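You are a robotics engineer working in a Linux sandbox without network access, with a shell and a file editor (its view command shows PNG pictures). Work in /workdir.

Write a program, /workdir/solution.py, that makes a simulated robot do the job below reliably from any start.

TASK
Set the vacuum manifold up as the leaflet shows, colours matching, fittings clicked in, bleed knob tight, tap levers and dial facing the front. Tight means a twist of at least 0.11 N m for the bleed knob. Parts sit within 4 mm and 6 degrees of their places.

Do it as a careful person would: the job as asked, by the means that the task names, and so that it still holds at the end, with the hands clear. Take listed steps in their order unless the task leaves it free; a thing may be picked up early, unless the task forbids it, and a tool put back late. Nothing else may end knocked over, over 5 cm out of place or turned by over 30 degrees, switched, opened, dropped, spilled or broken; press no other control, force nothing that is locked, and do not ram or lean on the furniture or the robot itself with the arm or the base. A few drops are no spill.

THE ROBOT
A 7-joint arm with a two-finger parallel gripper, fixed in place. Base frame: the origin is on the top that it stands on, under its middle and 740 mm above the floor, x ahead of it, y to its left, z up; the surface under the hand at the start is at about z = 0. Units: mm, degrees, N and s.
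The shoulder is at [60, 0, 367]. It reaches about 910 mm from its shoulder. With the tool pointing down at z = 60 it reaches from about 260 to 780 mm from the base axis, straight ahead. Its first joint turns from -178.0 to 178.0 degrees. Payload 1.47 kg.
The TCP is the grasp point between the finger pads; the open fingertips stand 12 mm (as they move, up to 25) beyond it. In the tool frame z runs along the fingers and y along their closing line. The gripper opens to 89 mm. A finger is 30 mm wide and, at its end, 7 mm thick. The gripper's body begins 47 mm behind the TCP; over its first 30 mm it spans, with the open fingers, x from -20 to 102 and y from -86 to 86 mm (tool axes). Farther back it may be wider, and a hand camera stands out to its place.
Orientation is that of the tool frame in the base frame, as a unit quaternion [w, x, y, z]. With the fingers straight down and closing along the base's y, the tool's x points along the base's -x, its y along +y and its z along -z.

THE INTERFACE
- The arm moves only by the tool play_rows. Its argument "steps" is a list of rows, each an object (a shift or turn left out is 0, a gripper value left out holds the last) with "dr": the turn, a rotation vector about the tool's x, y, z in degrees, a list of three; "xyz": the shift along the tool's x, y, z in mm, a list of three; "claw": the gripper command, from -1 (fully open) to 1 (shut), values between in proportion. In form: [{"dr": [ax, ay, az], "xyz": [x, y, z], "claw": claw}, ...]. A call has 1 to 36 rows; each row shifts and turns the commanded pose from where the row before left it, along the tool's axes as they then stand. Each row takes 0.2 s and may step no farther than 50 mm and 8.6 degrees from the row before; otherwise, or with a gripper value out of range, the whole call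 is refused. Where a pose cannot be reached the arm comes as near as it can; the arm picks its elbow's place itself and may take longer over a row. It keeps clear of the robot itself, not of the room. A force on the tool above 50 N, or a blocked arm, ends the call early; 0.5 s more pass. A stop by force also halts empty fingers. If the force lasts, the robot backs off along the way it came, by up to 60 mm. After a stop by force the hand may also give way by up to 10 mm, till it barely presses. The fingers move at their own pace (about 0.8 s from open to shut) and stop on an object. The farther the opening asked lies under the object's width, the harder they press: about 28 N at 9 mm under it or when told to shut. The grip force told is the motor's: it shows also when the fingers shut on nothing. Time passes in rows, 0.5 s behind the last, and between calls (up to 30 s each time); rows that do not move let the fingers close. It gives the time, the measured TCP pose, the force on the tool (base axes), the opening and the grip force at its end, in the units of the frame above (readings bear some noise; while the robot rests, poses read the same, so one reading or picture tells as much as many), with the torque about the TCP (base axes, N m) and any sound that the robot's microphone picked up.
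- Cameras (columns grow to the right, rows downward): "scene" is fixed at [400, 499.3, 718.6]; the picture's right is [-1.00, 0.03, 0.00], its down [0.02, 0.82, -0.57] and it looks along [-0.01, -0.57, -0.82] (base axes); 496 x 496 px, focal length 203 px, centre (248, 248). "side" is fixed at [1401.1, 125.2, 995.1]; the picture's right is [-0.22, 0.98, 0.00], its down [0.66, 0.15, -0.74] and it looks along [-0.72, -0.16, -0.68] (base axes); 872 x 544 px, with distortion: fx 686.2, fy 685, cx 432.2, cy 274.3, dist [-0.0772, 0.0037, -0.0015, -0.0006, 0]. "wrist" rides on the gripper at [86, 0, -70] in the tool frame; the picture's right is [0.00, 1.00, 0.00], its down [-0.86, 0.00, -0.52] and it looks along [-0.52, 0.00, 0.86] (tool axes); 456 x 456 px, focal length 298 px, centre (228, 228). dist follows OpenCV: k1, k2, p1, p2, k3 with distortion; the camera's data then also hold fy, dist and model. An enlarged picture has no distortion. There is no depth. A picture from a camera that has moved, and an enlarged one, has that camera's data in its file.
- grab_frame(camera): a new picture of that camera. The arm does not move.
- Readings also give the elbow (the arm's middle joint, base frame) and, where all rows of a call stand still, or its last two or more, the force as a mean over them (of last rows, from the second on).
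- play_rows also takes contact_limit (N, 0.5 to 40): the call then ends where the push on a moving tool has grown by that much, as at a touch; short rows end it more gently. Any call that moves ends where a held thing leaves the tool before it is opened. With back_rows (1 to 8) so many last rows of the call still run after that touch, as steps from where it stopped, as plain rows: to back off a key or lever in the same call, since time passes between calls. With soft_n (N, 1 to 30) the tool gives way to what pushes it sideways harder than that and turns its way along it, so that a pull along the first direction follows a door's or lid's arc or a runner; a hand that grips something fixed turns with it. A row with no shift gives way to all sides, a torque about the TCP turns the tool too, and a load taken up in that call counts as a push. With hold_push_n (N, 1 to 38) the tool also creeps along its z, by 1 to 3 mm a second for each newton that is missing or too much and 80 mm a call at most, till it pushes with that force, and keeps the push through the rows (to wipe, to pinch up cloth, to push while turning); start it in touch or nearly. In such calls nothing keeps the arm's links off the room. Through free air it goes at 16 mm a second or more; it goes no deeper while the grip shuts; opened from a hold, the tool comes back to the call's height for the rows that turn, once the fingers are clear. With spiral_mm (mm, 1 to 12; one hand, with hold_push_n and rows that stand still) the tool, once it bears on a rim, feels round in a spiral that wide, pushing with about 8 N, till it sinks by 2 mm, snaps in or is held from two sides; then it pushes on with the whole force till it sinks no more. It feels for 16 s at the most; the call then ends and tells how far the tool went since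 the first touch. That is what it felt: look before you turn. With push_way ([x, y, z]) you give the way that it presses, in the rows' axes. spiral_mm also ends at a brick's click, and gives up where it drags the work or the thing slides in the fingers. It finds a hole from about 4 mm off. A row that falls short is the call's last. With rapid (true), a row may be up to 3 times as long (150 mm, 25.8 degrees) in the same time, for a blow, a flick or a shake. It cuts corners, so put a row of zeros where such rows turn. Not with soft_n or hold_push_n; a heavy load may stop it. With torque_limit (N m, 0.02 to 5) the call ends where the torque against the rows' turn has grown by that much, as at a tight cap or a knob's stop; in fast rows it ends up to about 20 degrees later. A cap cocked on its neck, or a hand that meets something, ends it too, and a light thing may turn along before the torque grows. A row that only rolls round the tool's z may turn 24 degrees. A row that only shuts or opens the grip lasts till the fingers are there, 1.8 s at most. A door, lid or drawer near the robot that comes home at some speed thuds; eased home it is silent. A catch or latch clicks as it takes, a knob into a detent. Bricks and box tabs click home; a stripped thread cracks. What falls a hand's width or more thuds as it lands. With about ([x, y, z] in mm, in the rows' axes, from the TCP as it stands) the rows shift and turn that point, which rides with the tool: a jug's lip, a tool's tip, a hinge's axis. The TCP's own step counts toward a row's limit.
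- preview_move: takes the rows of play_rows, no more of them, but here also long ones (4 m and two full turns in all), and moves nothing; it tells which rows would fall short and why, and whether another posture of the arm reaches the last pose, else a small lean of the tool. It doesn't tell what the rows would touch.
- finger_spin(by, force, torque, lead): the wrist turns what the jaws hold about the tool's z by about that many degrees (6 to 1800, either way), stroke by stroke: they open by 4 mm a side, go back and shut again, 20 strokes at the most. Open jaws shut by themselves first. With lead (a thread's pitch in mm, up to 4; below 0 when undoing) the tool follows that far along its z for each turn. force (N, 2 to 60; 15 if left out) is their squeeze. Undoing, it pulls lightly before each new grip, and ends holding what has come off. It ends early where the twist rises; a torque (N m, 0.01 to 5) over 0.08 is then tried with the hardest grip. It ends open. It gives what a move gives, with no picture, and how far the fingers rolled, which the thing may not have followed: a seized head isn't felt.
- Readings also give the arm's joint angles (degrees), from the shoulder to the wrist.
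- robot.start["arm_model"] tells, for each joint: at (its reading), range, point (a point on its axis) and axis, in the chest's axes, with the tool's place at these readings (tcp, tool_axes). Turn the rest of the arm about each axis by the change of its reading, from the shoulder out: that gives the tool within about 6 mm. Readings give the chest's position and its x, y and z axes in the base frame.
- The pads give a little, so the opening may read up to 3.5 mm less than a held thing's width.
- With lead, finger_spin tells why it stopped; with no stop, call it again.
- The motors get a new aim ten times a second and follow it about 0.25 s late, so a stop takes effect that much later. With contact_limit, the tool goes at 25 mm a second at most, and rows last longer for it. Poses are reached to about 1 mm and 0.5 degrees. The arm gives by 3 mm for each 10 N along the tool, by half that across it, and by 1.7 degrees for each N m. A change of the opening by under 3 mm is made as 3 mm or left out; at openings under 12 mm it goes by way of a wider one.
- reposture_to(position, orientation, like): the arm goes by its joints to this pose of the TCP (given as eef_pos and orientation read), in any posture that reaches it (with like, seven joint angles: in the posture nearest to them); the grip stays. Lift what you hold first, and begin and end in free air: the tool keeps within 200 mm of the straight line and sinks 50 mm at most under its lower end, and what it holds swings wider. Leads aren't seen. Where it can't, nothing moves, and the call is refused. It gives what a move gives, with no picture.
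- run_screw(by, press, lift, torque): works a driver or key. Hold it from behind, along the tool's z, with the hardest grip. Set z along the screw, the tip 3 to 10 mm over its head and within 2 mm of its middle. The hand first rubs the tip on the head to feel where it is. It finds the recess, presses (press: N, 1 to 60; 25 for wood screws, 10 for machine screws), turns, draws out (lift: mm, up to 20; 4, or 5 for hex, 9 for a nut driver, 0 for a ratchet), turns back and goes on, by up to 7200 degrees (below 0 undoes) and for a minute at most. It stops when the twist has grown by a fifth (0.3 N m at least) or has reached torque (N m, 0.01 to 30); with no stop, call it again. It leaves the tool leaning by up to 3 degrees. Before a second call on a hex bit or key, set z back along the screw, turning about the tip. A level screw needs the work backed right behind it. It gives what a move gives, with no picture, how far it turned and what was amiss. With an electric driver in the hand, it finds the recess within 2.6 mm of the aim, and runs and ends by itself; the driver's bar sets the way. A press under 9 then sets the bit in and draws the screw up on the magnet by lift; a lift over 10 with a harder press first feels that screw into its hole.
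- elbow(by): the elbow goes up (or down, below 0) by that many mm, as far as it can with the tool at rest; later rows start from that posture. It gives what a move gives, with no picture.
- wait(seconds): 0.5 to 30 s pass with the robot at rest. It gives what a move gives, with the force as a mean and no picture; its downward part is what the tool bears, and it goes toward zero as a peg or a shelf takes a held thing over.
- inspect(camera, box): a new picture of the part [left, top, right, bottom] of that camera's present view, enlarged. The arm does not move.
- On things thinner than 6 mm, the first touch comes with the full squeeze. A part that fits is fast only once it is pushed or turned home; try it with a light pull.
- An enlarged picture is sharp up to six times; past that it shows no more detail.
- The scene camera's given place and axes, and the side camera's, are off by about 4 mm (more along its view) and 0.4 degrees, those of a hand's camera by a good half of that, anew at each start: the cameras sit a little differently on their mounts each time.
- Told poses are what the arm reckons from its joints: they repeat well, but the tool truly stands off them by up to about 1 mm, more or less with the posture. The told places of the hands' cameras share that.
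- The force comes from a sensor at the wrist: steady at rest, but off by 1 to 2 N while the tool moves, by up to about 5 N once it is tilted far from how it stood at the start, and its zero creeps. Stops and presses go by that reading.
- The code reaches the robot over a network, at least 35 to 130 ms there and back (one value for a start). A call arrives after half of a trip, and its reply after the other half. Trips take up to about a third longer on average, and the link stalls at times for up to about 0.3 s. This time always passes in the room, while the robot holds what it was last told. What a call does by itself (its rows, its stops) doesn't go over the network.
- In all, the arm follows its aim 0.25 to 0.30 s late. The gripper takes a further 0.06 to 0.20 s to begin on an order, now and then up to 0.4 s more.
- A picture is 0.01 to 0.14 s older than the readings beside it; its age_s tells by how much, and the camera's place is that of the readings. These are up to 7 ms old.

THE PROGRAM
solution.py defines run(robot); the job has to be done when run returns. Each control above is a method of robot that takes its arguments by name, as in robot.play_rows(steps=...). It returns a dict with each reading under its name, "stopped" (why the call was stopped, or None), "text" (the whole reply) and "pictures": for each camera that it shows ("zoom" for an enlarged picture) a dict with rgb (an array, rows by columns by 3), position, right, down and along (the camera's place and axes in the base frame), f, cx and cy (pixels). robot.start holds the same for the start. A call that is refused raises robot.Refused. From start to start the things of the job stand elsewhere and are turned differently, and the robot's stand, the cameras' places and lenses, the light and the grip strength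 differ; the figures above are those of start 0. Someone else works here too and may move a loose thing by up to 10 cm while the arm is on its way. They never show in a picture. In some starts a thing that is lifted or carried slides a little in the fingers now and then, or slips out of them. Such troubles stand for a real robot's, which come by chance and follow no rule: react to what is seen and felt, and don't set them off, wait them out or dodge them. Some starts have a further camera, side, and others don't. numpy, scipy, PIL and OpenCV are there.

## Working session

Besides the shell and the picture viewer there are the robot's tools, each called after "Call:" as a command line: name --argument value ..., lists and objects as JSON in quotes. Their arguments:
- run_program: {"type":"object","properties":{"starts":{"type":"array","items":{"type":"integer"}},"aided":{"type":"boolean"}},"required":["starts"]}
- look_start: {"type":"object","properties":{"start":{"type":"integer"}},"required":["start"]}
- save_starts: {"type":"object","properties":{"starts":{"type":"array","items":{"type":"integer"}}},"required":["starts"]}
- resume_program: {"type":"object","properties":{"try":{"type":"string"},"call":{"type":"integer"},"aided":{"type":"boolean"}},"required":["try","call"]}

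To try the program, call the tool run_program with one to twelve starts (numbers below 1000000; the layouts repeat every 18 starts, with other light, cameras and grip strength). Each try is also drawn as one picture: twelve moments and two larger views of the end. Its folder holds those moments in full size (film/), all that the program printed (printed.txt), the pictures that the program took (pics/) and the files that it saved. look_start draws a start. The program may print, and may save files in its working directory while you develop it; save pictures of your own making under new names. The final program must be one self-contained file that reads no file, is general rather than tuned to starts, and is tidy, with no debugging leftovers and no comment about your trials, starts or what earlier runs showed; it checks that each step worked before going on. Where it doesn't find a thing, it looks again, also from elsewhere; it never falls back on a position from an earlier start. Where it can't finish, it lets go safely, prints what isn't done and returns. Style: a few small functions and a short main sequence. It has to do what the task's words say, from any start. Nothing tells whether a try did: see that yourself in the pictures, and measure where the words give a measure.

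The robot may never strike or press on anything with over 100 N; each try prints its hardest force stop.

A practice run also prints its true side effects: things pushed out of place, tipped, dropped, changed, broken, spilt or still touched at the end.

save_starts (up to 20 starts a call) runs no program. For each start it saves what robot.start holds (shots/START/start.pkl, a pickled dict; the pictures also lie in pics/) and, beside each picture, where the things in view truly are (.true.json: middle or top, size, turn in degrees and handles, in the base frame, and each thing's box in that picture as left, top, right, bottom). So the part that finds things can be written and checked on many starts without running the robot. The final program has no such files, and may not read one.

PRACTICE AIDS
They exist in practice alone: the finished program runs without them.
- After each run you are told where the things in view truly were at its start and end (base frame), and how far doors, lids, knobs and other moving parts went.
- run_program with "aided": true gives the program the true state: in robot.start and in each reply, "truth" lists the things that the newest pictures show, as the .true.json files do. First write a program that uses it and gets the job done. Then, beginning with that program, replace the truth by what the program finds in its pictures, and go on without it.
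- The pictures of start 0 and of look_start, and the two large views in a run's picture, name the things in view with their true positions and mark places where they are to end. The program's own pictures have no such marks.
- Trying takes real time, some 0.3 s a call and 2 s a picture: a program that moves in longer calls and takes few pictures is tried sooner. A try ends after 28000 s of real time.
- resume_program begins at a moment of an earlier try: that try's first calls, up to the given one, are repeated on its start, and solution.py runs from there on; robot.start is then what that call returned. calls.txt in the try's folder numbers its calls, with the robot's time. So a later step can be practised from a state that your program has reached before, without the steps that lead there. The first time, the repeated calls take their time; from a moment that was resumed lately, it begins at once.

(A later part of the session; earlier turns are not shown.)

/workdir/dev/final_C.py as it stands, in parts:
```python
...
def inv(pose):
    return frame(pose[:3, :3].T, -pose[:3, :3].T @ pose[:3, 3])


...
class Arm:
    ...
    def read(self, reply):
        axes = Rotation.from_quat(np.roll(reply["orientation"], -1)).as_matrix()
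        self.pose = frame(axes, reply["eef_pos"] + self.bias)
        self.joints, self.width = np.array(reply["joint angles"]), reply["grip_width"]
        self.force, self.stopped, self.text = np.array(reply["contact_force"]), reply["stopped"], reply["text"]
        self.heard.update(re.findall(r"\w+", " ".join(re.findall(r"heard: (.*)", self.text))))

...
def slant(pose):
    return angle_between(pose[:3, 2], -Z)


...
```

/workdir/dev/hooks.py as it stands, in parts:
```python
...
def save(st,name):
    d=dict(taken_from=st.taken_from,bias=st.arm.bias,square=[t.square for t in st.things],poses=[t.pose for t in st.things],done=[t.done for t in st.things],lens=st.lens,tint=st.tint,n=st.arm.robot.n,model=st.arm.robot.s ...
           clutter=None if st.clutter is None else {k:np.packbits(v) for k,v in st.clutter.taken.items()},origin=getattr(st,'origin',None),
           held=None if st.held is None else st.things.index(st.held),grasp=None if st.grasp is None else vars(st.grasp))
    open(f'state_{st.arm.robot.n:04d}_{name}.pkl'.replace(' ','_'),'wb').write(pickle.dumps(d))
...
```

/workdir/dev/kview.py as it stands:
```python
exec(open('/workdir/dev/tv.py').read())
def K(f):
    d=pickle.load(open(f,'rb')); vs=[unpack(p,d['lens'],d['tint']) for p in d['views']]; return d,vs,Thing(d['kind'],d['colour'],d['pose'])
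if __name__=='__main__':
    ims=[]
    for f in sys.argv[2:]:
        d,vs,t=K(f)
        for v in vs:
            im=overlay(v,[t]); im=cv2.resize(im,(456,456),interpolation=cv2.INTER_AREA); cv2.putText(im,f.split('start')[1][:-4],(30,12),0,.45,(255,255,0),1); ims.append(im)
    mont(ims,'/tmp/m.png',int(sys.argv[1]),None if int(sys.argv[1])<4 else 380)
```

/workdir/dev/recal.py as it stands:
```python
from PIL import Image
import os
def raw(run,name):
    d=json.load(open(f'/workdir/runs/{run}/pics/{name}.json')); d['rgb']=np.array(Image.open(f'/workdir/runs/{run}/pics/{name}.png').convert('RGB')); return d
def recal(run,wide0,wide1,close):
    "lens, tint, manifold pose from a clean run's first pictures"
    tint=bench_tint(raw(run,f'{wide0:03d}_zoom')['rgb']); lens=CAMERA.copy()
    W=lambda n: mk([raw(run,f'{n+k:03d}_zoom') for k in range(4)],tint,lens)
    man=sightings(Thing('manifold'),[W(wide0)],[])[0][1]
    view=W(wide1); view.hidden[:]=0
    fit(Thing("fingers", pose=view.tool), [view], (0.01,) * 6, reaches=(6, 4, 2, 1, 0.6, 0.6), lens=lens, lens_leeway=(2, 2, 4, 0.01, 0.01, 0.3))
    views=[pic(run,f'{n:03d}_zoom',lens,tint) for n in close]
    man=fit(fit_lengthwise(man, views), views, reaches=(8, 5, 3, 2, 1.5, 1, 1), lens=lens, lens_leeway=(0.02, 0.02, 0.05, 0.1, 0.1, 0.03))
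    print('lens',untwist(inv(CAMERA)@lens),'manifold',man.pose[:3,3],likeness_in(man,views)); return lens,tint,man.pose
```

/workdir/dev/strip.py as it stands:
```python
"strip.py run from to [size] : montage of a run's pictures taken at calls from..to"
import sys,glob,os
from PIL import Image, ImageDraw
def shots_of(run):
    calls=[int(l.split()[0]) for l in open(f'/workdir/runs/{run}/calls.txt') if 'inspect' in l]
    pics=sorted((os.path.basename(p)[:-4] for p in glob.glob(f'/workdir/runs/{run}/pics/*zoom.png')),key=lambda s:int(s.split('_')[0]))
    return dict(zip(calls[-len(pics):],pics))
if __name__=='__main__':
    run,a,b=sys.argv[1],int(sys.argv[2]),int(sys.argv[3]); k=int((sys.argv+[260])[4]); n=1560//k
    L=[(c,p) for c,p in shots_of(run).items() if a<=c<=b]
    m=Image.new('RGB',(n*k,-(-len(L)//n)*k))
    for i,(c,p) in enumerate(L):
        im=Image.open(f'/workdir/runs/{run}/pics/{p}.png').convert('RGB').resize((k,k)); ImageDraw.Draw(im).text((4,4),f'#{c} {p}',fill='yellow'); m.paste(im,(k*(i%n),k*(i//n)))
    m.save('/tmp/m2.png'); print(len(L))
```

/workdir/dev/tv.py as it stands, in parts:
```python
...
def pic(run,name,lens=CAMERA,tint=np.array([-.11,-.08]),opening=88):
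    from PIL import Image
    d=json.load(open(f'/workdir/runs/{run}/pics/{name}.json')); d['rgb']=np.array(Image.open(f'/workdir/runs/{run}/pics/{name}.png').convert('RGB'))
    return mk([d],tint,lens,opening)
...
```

View /tmp/m87.png

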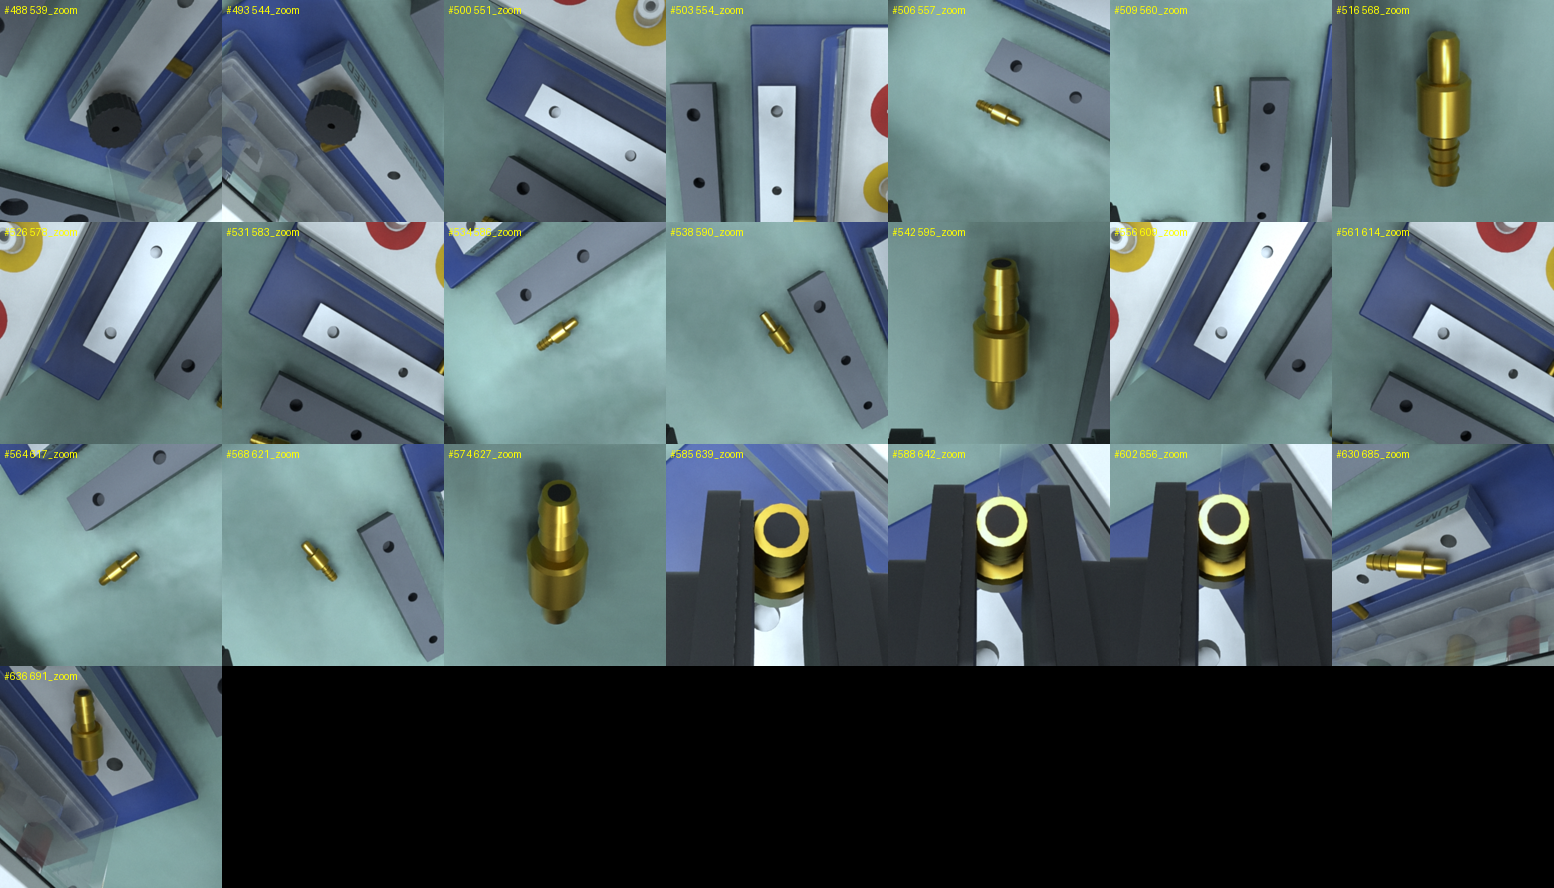

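```bash
cd /workdir && python3 dev/strip.py 054_start93 1180 1350 222; cp /tmp/m2.png /tmp/m93.png; python3 dev/strip.py 054_start92 1330 1520 222; cp /tmp/m2.png /tmp/m92.png
```

```text
21
38
```

View /tmp/m93.png

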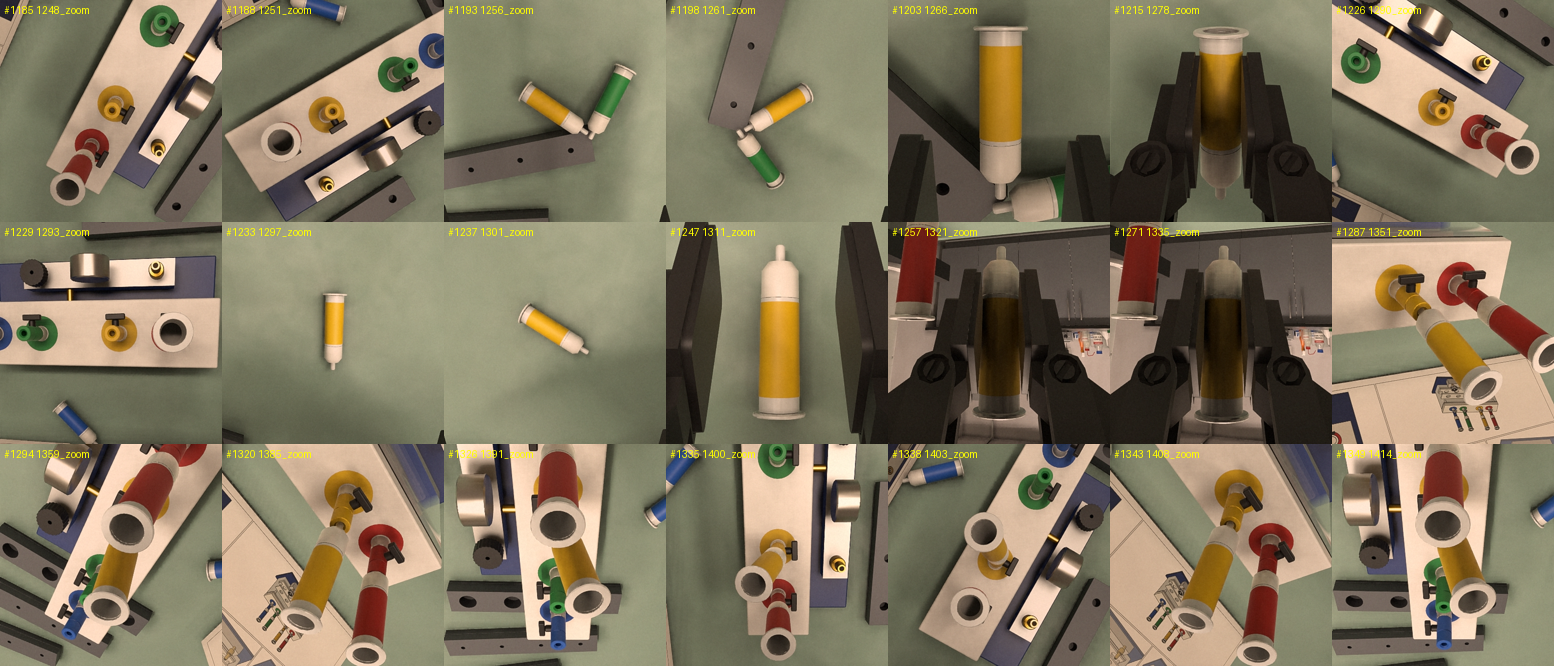

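View /tmp/m92.png

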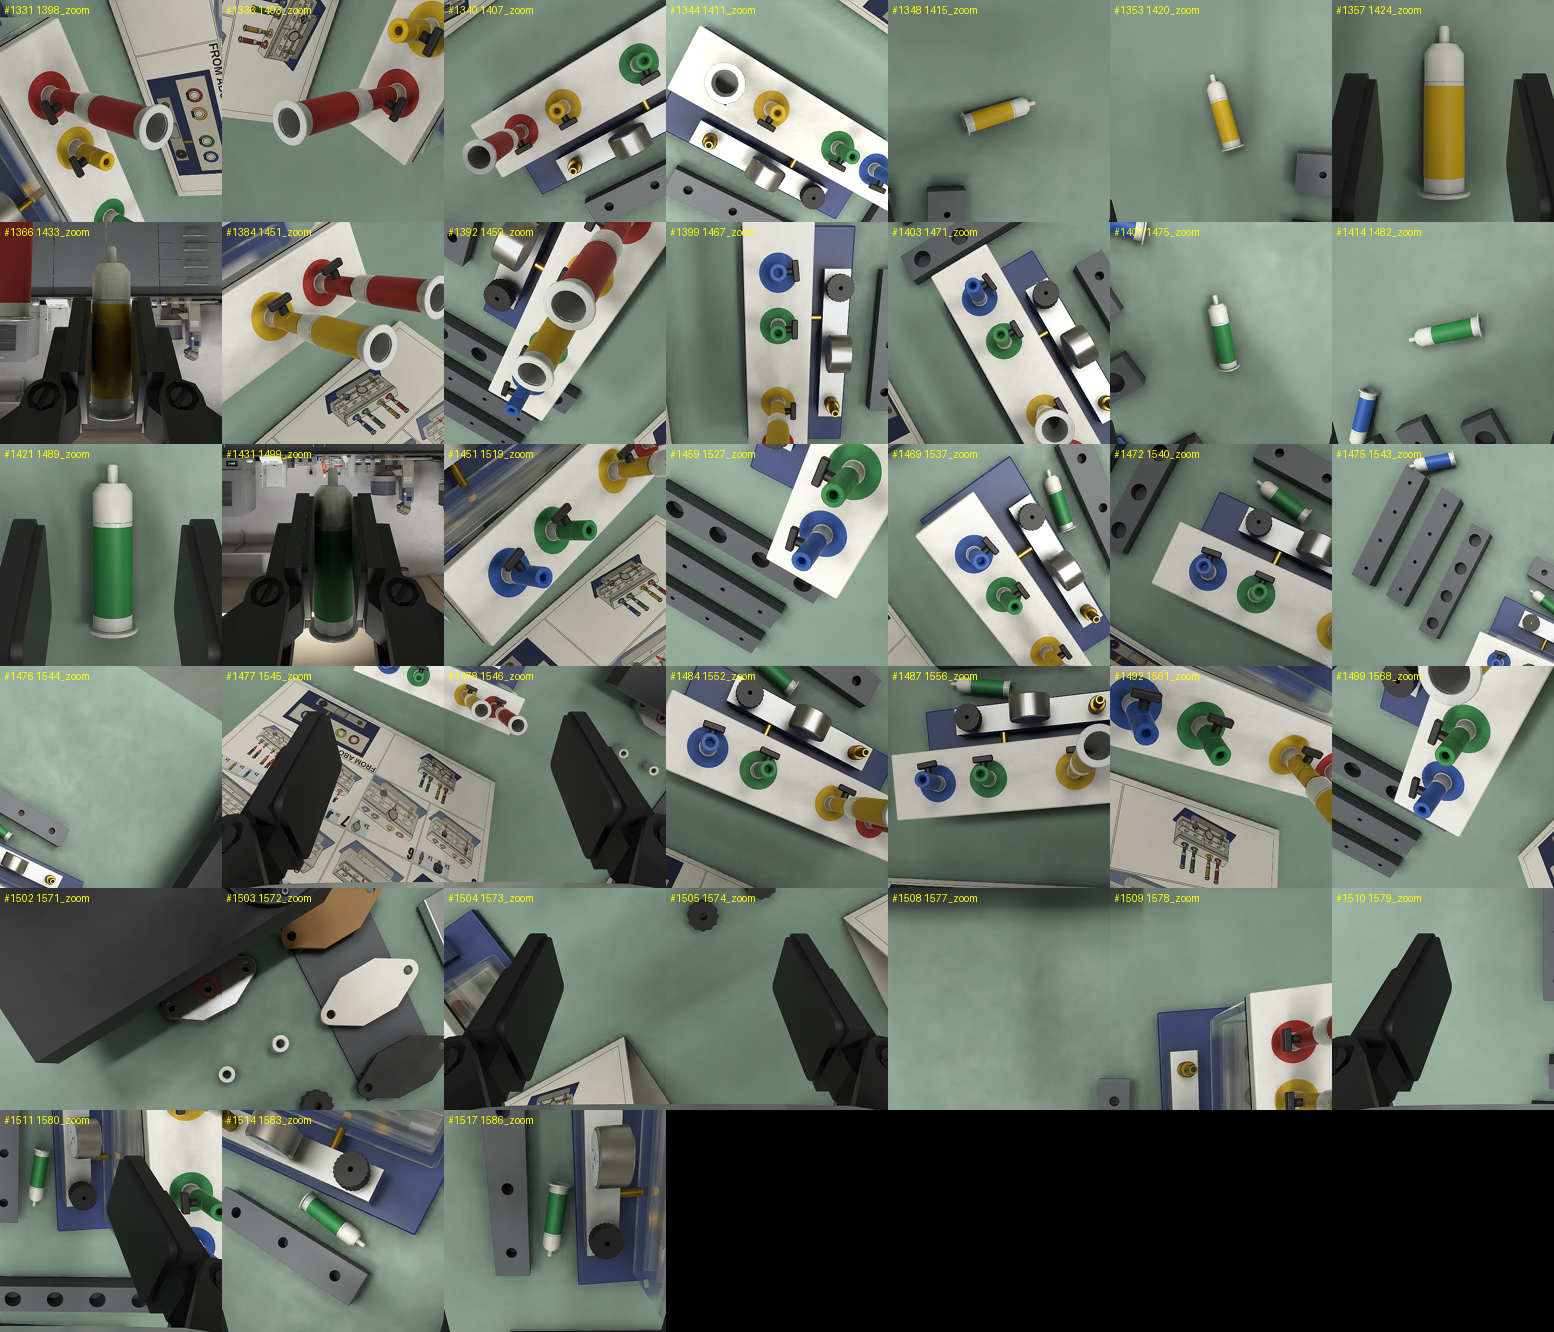

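```bash
cd /workdir && T(){ sed -n "$2,$3p" runs/$1/calls.txt | awk 'NR>1{printf "%s:%.1f%s ", $1, $2-p, substr($4,1,1)} {p=$2}'; echo; echo; }; T 054_start92 1365 1384; T 054_start92 1420 1452; T 054_start93 1246 1322; T 054_start87 574 631;  T 054_start102 400 421; T 054_start96 387 399; ls runs/054_start92/film; sed -n 1431p runs/054_start92/calls.txt; python3 - <<'P'
from PIL import Image, ImageDraw
import glob
fs=sorted(glob.glob('/workdir/runs/054_start92/film/*'))
m=Image.new('RGB',(1500,1000))
for i,f in enumerate(['/workdir/runs/054_start92/pics/%s_zoom.png'%n for n in (1467,1471,1499,1519,1527,1540)]):
    m.paste(Image.open(f).convert('RGB').resize((500,500)),(500*(i%3),500*(i//3)))
m.save('/tmp/m2.png')
P
```

```text
1366:0.1i 1367:2.4p 1368:1.6p 1369:0.8p 1370:0.9p 1371:0.9p 1372:0.8p 1373:0.8p 1374:1.5p 1375:1.0p 1376:1.7p 1377:1.0p 1378:1.5p 1379:1.9r 1380:1.8r 1381:1.6r 1382:1.6r 1383:1.2w 1384:0.1i 

1421:0.2i 1422:4.1p 1423:1.5p 1424:1.2p 1425:1.3p 1426:2.0p 1427:1.6r 1428:1.6r 1429:1.5r 1430:1.1w 1431:0.2i 1432:2.6p 1433:1.3p 1434:0.8p 1435:0.9p 1436:0.8p 1437:0.8p 1438:0.9p 1439:1.5p 1440:1.2p 1441:1.7p 1442:1.0p 1443:1.6p 1444:1.7p 1445:1.7r 1446:1.7r 1447:1.7r 1448:1.7r 1449:0.9p 1450:1.1w 1451:0.1i 1452:2.1r 

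1247:0.1i 1248:4.0p 1249:1.6p 1250:1.2p 1251:1.4p 1252:1.4p 1253:1.7r 1254:1.6r 1255:1.6r 1256:1.0w 1257:0.0i 1258:2.3p 1259:1.3p 1260:1.1p 1261:0.8p 1262:0.8p 1263:0.8p 1264:0.8p 1265:1.4p 1266:1.4p 1267:1.1p 1268:0.8r 1269:0.8p 1270:1.1w 1271:0.0i 1272:2.1p 1273:1.5p 1274:0.8p 1275:0.8p 1276:0.8p 1277:0.9p 1278:1.4p 1279:1.0p 1280:1.6p 1281:1.0p 1282:1.4p 1283:1.9r 1284:1.6r 1285:1.6r 1286:1.1w 1287:0.0i 1288:2.0r 1289:1.8r 1290:1.7r 1291:1.7r 1292:1.8r 1293:1.0w 1294:0.1i 1295:2.1p 1296:1.4r 1297:2.4p 1298:3.1p 1299:0.8p 1300:0.8p 1301:0.8p 1302:0.8p 1303:0.8p 1304:0.8p 1305:0.8p 1306:0.9p 1307:0.8p 1308:0.8p 1309:0.8p 1310:0.8p 1311:0.8p 1312:1.4p 1313:1.8p 1314:1.6p 1315:2.0r 1316:1.7r 1317:1.7r 1318:1.8r 1319:1.1w 1320:0.0i 1321:1.9r 1322:1.6r 

575:3.9p 576:1.6p 577:1.2p 578:1.2p 579:1.4p 580:1.6r 581:1.6r 582:1.5r 583:1.6r 584:1.1w 585:0.1i 586:1.6r 587:1.0w 588:0.1i 589:4.0p 590:1.7p 591:4.1p 592:1.0p 593:1.4p 594:0.8p 595:1.7p 596:4.1p 597:1.0p 598:1.8p 599:1.4p 600:0.8r 601:1.1w 602:0.1i 603:3.8p 604:1.7p 605:4.2p 606:1.0p 607:1.4p 608:0.9p 609:1.6p 610:4.2p 611:1.0p 612:1.4p 613:0.9p 614:1.7p 615:4.2p 616:1.0p 617:1.4p 618:1.0p 619:1.7p 620:4.1p 621:1.0p 622:1.0p 623:1.7p 624:1.1p 625:1.6p 626:1.1p 627:1.5r 628:2.2r 629:1.1w 630:0.0i 631:2.1r 

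401:0.1i 402:3.5p 403:1.6p 404:1.7p 405:1.3p 406:1.3p 407:1.4r 408:1.5r 409:1.5r 410:1.0w 411:0.1i 412:4.0p 413:1.7p 414:1.2p 415:1.6p 416:1.0p 417:1.5p 418:1.5r 419:1.0w 420:0.1i 421:2.0r 

388:0.0i 389:3.4p 390:1.8p 391:1.7p 392:1.4p 393:2.7p 394:1.2p 395:0.8p 396:1.3r 397:1.0w 398:0.1i 399:1.5r 

00_0s.png
01_99s.png
02_158s.png
03_346s.png
04_652s.png
05_901s.png
06_1235s.png
07_1520s.png
08_2073s.png
09_2829s.png
10_3137s.png
11_3606s.png
1431 2353.2 s inspect
```

View /tmp/m2.png

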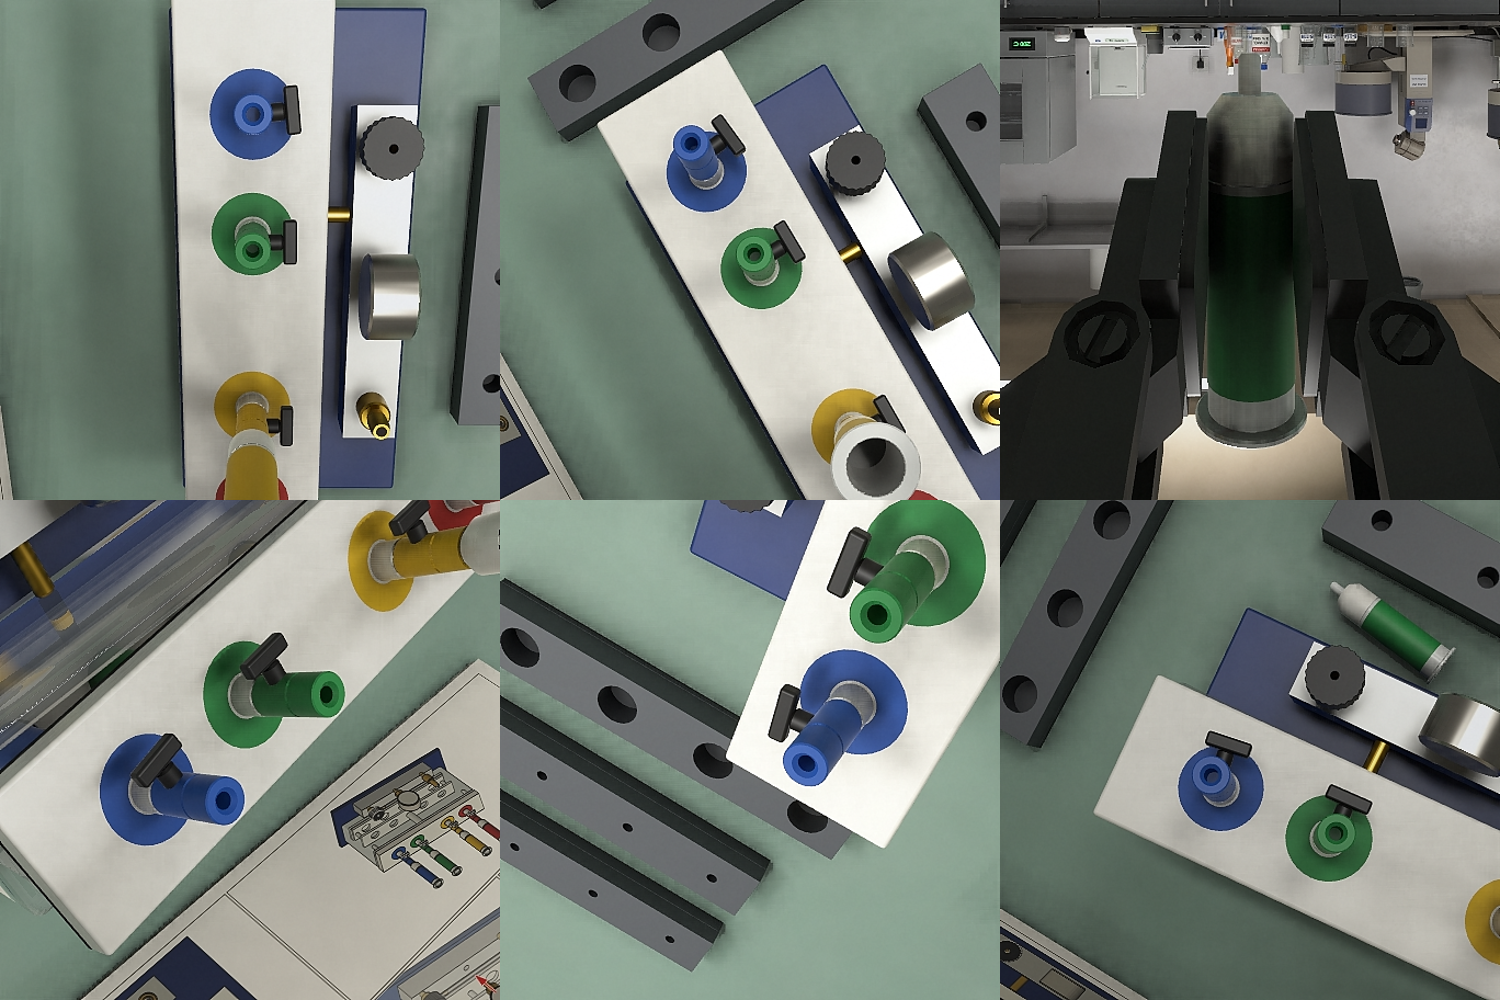

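```bash
cd /workdir && for f in runs/04[0-5]*/printed.txt; do awk -v f=$(echo $f | cut -d/ -f2) '/^[a-z].* #[0-9]+ (direct|DETOUR)/{cur=$1; d=$0} /down/{ if (cur=="knob") {split(d,a," "); printf "%s sl%s %s", f, a[6], substr($0,9,22); w=1} } /seen/{if(w){print " ->", substr($0,9,60); w=0}}' $f; done | cut -c1-130 | head -50
cat > /tmp/a92.py <<'P'
__name__='x'
exec(open('/workdir/dev/kview.py').read().split("if __name__")[0]); exec(open('/workdir/dev/recal.py').read()); exec(open('/workdir/dev/strip.py').read().split("if __name__")[0])
def auto(run):
    S=shots_of(run); c=sorted(S); quads=[a for a in c if all(a+k in S for k in range(4))]
    singles=[a for a in c if a-1 not in S and a+1 not in S]; first=singles[0]; q=[a for a in quads if a<first]; end=min(a for a in quads if a>first)
    N=lambda a:int(S[a].split('_')[0])
    return S,*recal(run,N(q[-2]),N(q[-1]),[N(a) for a in singles if a<end])
if len(sys.argv)>1:
  run='054_start92'; S,lens,tint,man=auto(run)
  for n in (1366,1431):
    v=pic(run,S[n],lens,tint,17); print(n,'tool in manifold frame\n',(inv(man)@v.tool).round(2)[:3],'slant',slant(v.tool))
  for n in (1357,1421):
    v=pic(run,S[n],lens,tint,30); print(n,'slant',slant(v.tool))
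P
OMP_NUM_THREADS=1 python3 -u /tmp/a92.py 1
```

```text
040_start1 sl0  [-0.7 -0.1  6.3] F [  ->  [ 0.4 -0.3  6.5  0.5 -1.7 -0. ] lik 0.87 2
040_start11 sl24  [ 0.5 -0.4  8.4] F [  ->  [ 0.7  0.6  6.8  0.2 -1.2  0. ] lik 0.90 2
040_start13 sl0  [-0.1 -0.4  6.9] F [- ->  [ 0.4 -1.1  7.1 -2.2 -1.6  0. ] lik 0.85 2
040_start14 sl0  [-0.2 -1.2  6.2] F [- ->  [ 0.5 -1.2  6.9 -1.8 -1.9  0. ] lik 0.87 2
040_start2 sl0  [-0.6 -1.6  7.2] F [  ->  [-0.1 -1.4  7.5 -2.2 -0.2  0. ] lik 0.85 2
040_start5 sl48  [-0.1 -0.2  7. ] F [0 ->  [-0.7 -0.8  7.2 -0.9  1.8  0. ] lik 0.82 2
040_start8 sl0  [-0.1  1.4  8.5] F [  ->  [-0.9 -0.7  7.1 -0.1  1.3 -0. ] lik 0.90 2
040_start9 sl0  [0.5 0.8 6.9] F [-0.1 ->  [ 0.  -0.1  8.2  0.3  3.4 -0. ] lik 0.78 2
041_start10 sl52  [-1.1  0.2  6.6] F [- ->  [-0.9 -0.8  7.8 -0.9  1.1  0. ] lik 0.84 2
041_start12 sl0  [-0.5 -0.   6.6] F [- ->  [ 0.8 -1.2  7.4 -1.3 -2.3 -0. ] lik 0.91 2
041_start3 sl52  [-0.  -0.7  9.9] F [- ->  [-0.  -0.4  7.3 -1.8 -0.4 -0. ] lik 0.78 2
041_start4 sl0  [-0.6 -0.7  6.7] F [  ->  [-0.8 -1.2  7.4 -2.   1.7 -0. ] lik 0.85 2
041_start7 sl0  [0.7 0.  6.6] F [-0.3 ->  [-0.1 -0.4  7.3 -2.1  0.2  0. ] lik 0.84 2
042_start58 sl0  [ 0.1 -0.6  6.9] F [- ->  [-0.7 -0.8  7.1 -1.8  1.5 -0. ] lik 0.74 2
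042_start59 sl45  [-0.5  0.6  6.6] F [  ->  [ 0.3 -0.9  7.4 -2.1  0.3 -0. ] lik 0.85 2
042_start60 sl0  [-0.   0.4  6.9] F [- ->  [-0.5  0.3  7.2  0.8  1.   0. ] lik 0.91 2
042_start61 sl0  [-0.  -0.9  7.3] F [  ->  [ 0.5 -0.9  7.3 -1.5 -1.4  0. ] lik 0.89 2
042_start62 sl0  [ 0.2 -0.1  7. ] F [0 ->  [ 0.3  0.5  7.5  0.6 -0.9 -0. ] lik 0.83 2
042_start63 sl0  [-0.2  0.2  6.3] F [- ->  [-0.  -1.9  7.  -2.4 -0.4 -0. ] lik 0.86 2
042_start64 sl0  [-0.  -0.7  6.4] F [- ->  [-0.4 -1.7  6.7 -2.4  0.4 -0. ] lik 0.84 2
042_start65 sl39  [ 0.6 -0.8  8. ] F [- ->  [-0.1 -1.   7.  -2.2 -0.4 -0. ] lik 0.86 2
045_start66 sl0  [ 0.2 -0.3  6.7] F [- ->  [ 0.4  0.3  7.   0.2 -0.8 -0. ] lik 0.85 2
045_start67 sl0  [-0.4  0.4  7.2] F [  ->  [ 0.4 -1.2  7.3 -1.9 -1.3  0. ] lik 0.84 2
045_start68 sl0  [-0.2 -0.   6.3] F [0 ->  [-0.5  1.   6.9  0.8  0.8 -0. ] lik 0.88 2
045_start69 sl0  [0.3 0.3 6.8] F [-0.3 ->  [ 0.5 -0.9  7.1 -2.  -1.2  0. ] lik 0.87 2
045_start70 sl0  [ 0.3 -0.5  6.5] F [- ->  [-0.2 -1.1  7.2 -1.2  0.5  0. ] lik 0.84 2
045_start71 sl0  [-0.3 -0.9  7.4] F [0 ->  [ 0.1 -0.4  7.   0.8 -0.8 -0. ] lik 0.81 2
045_start72 sl0  [ 0.4 -0.1  6.8] F [- ->  [-0.5 -1.1  7.1  1.7  1.  -0. ] lik 0.87 2
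045_start72 sl0  [ 0.6 -0.2  5.9] F [  ->  [-0.1  0.4  6.9  2.   0.1 -0. ] lik 0.86 2
045_start72 sl0  [ 0.7 -1.   6.5] F [  ->  [ 0.4 -1.5  7.2  1.4  0.6 -0. ] lik 0.86 2
045_start72 sl0  [0.4 0.3 5.4] F [ 0.7 ->  [-0.8  0.9  7.1  1.9  1.1 -0. ] lik 0.85 2
045_start72 sl0  [-0.5 -0.2  5.3] F [  ->  [-0.8 -0.5  6.8  1.1  0.9 -0. ] lik 0.87 2
045_start72 sl0  [ 0.8 -0.1  5.6] F [  ->  [-0.3 -0.7  6.9  1.6  0.6 -0. ] lik 0.90 2
045_start72 sl0  [-1.6 -0.4  5.8] F [  ->  [-2.8  0.5  6.9  3.5  1.8 -0. ] lik 0.88 2
045_start72 sl0  [-0.2 -0.9  5.6] F [  ->  [-1.4 -1.7  6.6  0.8  1.3 -0. ] lik 0.87 2
045_start72 sl0  [0.6 0.4 5.7] F [ 1.4 ->  [-0.1  0.7  6.9  2.3 -0.  -0. ] lik 0.87 2
045_start72 sl0  [0.2 0.7 6.1] F [ 1.1 ->  [-1.5  0.4  7.   1.9  1.   0. ] lik 0.87 2
045_start72 sl0  [-1.2  0.7  5.6] F [  ->  [-2.4  0.3  7.2  2.   1.1 -0. ] lik 0.86 2
045_start72 sl0  [-1.2  0.3  5.9] F [  ->  [-2.5 -0.2  7.3  2.2  1.4 -0. ] lik 0.88 2
045_start72 sl0  [-0.8  0.9  5.4] F [  ->  [-1.9  0.5  6.8  2.1  0.9 -0. ] lik 0.87 2
045_start72 sl0  [0.3 0.2 5.8] F [ 1.  ->  [-0.7  0.2  6.8  1.4  0.4 -0. ] lik 0.89 2
045_start72 sl0  [ 0.4 -0.1  6.1] F [  ->  [-0.2 -1.2  7.2  1.6  0.7 -0. ] lik 0.82 2
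045_start72 sl0  [-1.3 -0.4  5.7] F [  ->  [-1.7  0.7  6.7  2.8  0.5 -0. ] lik 0.86 2
045_start72 sl0  [-0.4  1.6  5.7] F [  ->  [-0.7  1.6  7.1  1.4 -0.1 -0. ] lik 0.84 2
045_start72 sl0  [-0.4 -0.5  5.4] F [  ->  [-1.7 -1.2  6.7  1.   0.8 -0. ] lik 0.88 2
045_start72 sl0  [-0.2 -0.6  5.4] F [  ->  [-1.1 -1.1  6.6  1.3  1.  -0. ] lik 0.88 2
045_start72 sl0  [-1.   0.3  5.8] F [ 045_start73 sl0  [ 0.6 -0.1  8.4] F [- ->  [ 1.   0.4  7.3  0.2 -1.6 -0. ] lik 0.92 2
lens [-1.2   1.41 -0.47 -0.02  0.13 -0.03] manifold [400.4  332.38  -0.03] 0.8861853175109345
1366 tool in manifold frame
 [[  0.     1.    -0.   -36.64]
 [  0.62  -0.    -0.78  17.05]
 [ -0.78   0.    -0.62 227.94]] slant 51.38811757372494
1431 tool in manifold frame
 [[  0.     1.     0.    34.12]
 [  0.5    0.    -0.86  18.9 ]
 [ -0.86   0.    -0.5  213.14]] slant 59.8560693328343
1357 slant 38.115560351482195
1421 slant 29.91511032448041
```

```bash
cd /workdir; ls; md5sum solution.py dev/final_C.py; wc -l src/*
```

```text
dev
pics
runs
shots
solution.py
src
start0
4f19683a88682cc72990d31e95ce4b47  solution.py
4f19683a88682cc72990d31e95ce4b47  dev/final_C.py
   87 src/a_geometry.py
  191 src/b_models.py
  404 src/c_vision.py
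  144 src/d_arm.py
  128 src/e_room.py
  217 src/f_station.py
  206 src/g_plan.py
  109 src/h_seats.py
  363 src/i_steps.py
 1849 total
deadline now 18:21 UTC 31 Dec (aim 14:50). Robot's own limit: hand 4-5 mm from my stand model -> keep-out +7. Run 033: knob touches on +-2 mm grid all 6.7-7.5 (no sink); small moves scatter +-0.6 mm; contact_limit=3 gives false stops
KNOB insight (033): it WAS in the hole at left=6.9 (height error 1.4); thread captures it, lifting/sideways then drags the manifold. Use reference touch BEFORE the hole, never lift after capture.
[ctx5] rewrote steps: src/h_seats.py + src/i_steps.py (with run()); debug hooks are all calls named note*(...) on own lines; dev/full.py overrides run() (STOP/SKIP globals)
[ctx6] started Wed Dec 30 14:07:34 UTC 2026
[ctx7] started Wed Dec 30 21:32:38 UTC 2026; vial catches at ledge 24 (needs wiggle); wall time = 1.3 x sim time
done ctx7: A (uint8 paints), B (plate mask, slides), D (knob rests, prior as candidate); dev/surv.py, shots(run,a,b)
done ctx7: C,E (rub), F, G (squared at hover, sweep fallback), H
batch 038 = 0,3,4,6,7,12,16,17 launched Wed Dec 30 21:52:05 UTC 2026
Run 038: full success 0,6,16; failed carrier 3,4; red cart 3, green cart 7, red+green cart 12, lid 17. 8 parallel OK (50 min)
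[ctx8] started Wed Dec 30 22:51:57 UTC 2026
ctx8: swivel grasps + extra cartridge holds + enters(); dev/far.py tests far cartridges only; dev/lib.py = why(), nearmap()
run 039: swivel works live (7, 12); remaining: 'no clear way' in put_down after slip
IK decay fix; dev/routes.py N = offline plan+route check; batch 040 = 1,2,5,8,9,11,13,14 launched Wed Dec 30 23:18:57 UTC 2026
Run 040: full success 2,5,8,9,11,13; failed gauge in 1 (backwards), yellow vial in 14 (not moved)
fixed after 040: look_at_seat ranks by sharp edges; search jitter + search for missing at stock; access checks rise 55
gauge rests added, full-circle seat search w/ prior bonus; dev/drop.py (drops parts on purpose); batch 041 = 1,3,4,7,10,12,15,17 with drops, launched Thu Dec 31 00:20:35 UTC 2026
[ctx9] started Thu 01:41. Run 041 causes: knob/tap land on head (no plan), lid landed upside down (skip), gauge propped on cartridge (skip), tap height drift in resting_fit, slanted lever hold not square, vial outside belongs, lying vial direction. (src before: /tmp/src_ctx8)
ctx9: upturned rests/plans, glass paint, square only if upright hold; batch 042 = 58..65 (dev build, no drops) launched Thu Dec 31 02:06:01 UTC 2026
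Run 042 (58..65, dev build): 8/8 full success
[ctx10] started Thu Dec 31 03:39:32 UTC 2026
ctx10: gauge rolls in fit_in_hand, repeated rub, tries=20
ctx10: tidied src; dev/final.sh builds the clean file, dev/lint.py checks it; batch 045 = 66..73 dev build launched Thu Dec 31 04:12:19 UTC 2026
Run 045 (66..73 dev): 6/8; failed 66 (yellow tap), 72 (carrier+knob; took 3 h -> limit dev time!) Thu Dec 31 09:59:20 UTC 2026
ctx10 fixes after 045: fit_lengthwise (finger hid the bar's end in 72), rack-top rests + lever-down tap (66), recurring setback cap. src before: dev/src_045
resume 046 OK. FINAL build A (dev/final_A.py) batch 047 = 74..81 launched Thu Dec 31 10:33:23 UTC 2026
Run 047 (FINAL A; 74-79,84,90): 8/8 by truth; setbacks: 74 no clear way, 78 nipple grip, 79 green cart grip; hardest 51 N. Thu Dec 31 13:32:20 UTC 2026
Run 048 (FINAL A; 80,81) returned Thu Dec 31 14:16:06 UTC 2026
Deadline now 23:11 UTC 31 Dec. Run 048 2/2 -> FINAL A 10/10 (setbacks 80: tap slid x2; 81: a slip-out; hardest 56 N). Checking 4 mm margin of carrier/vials
[ctx11] centre() in insert for DROP_IN; src before: dev/src_A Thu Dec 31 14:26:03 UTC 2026
FINAL build B (dev/final_B.py: centre() for carrier+vials) batch = 82,83,85-89,91 launched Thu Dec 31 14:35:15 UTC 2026
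Run 053 (FINAL B; 82,83,85-89,91): 7/8; 87 gave up on gauge (in place!) w/o setback; slips: 83 x2, 91 x1; 86 nipple grip; 89 carrier; hardest 50 N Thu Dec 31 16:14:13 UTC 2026
FINAL build C (dev/final_C.py: + right_way_round hub test, no forcing of snapped fittings) batch = 87(recheck),92-99,102,105,108 launched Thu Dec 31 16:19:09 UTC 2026
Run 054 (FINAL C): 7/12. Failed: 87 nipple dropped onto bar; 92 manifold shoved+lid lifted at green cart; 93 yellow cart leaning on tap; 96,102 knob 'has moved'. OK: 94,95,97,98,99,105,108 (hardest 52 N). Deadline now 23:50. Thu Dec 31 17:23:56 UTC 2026
```

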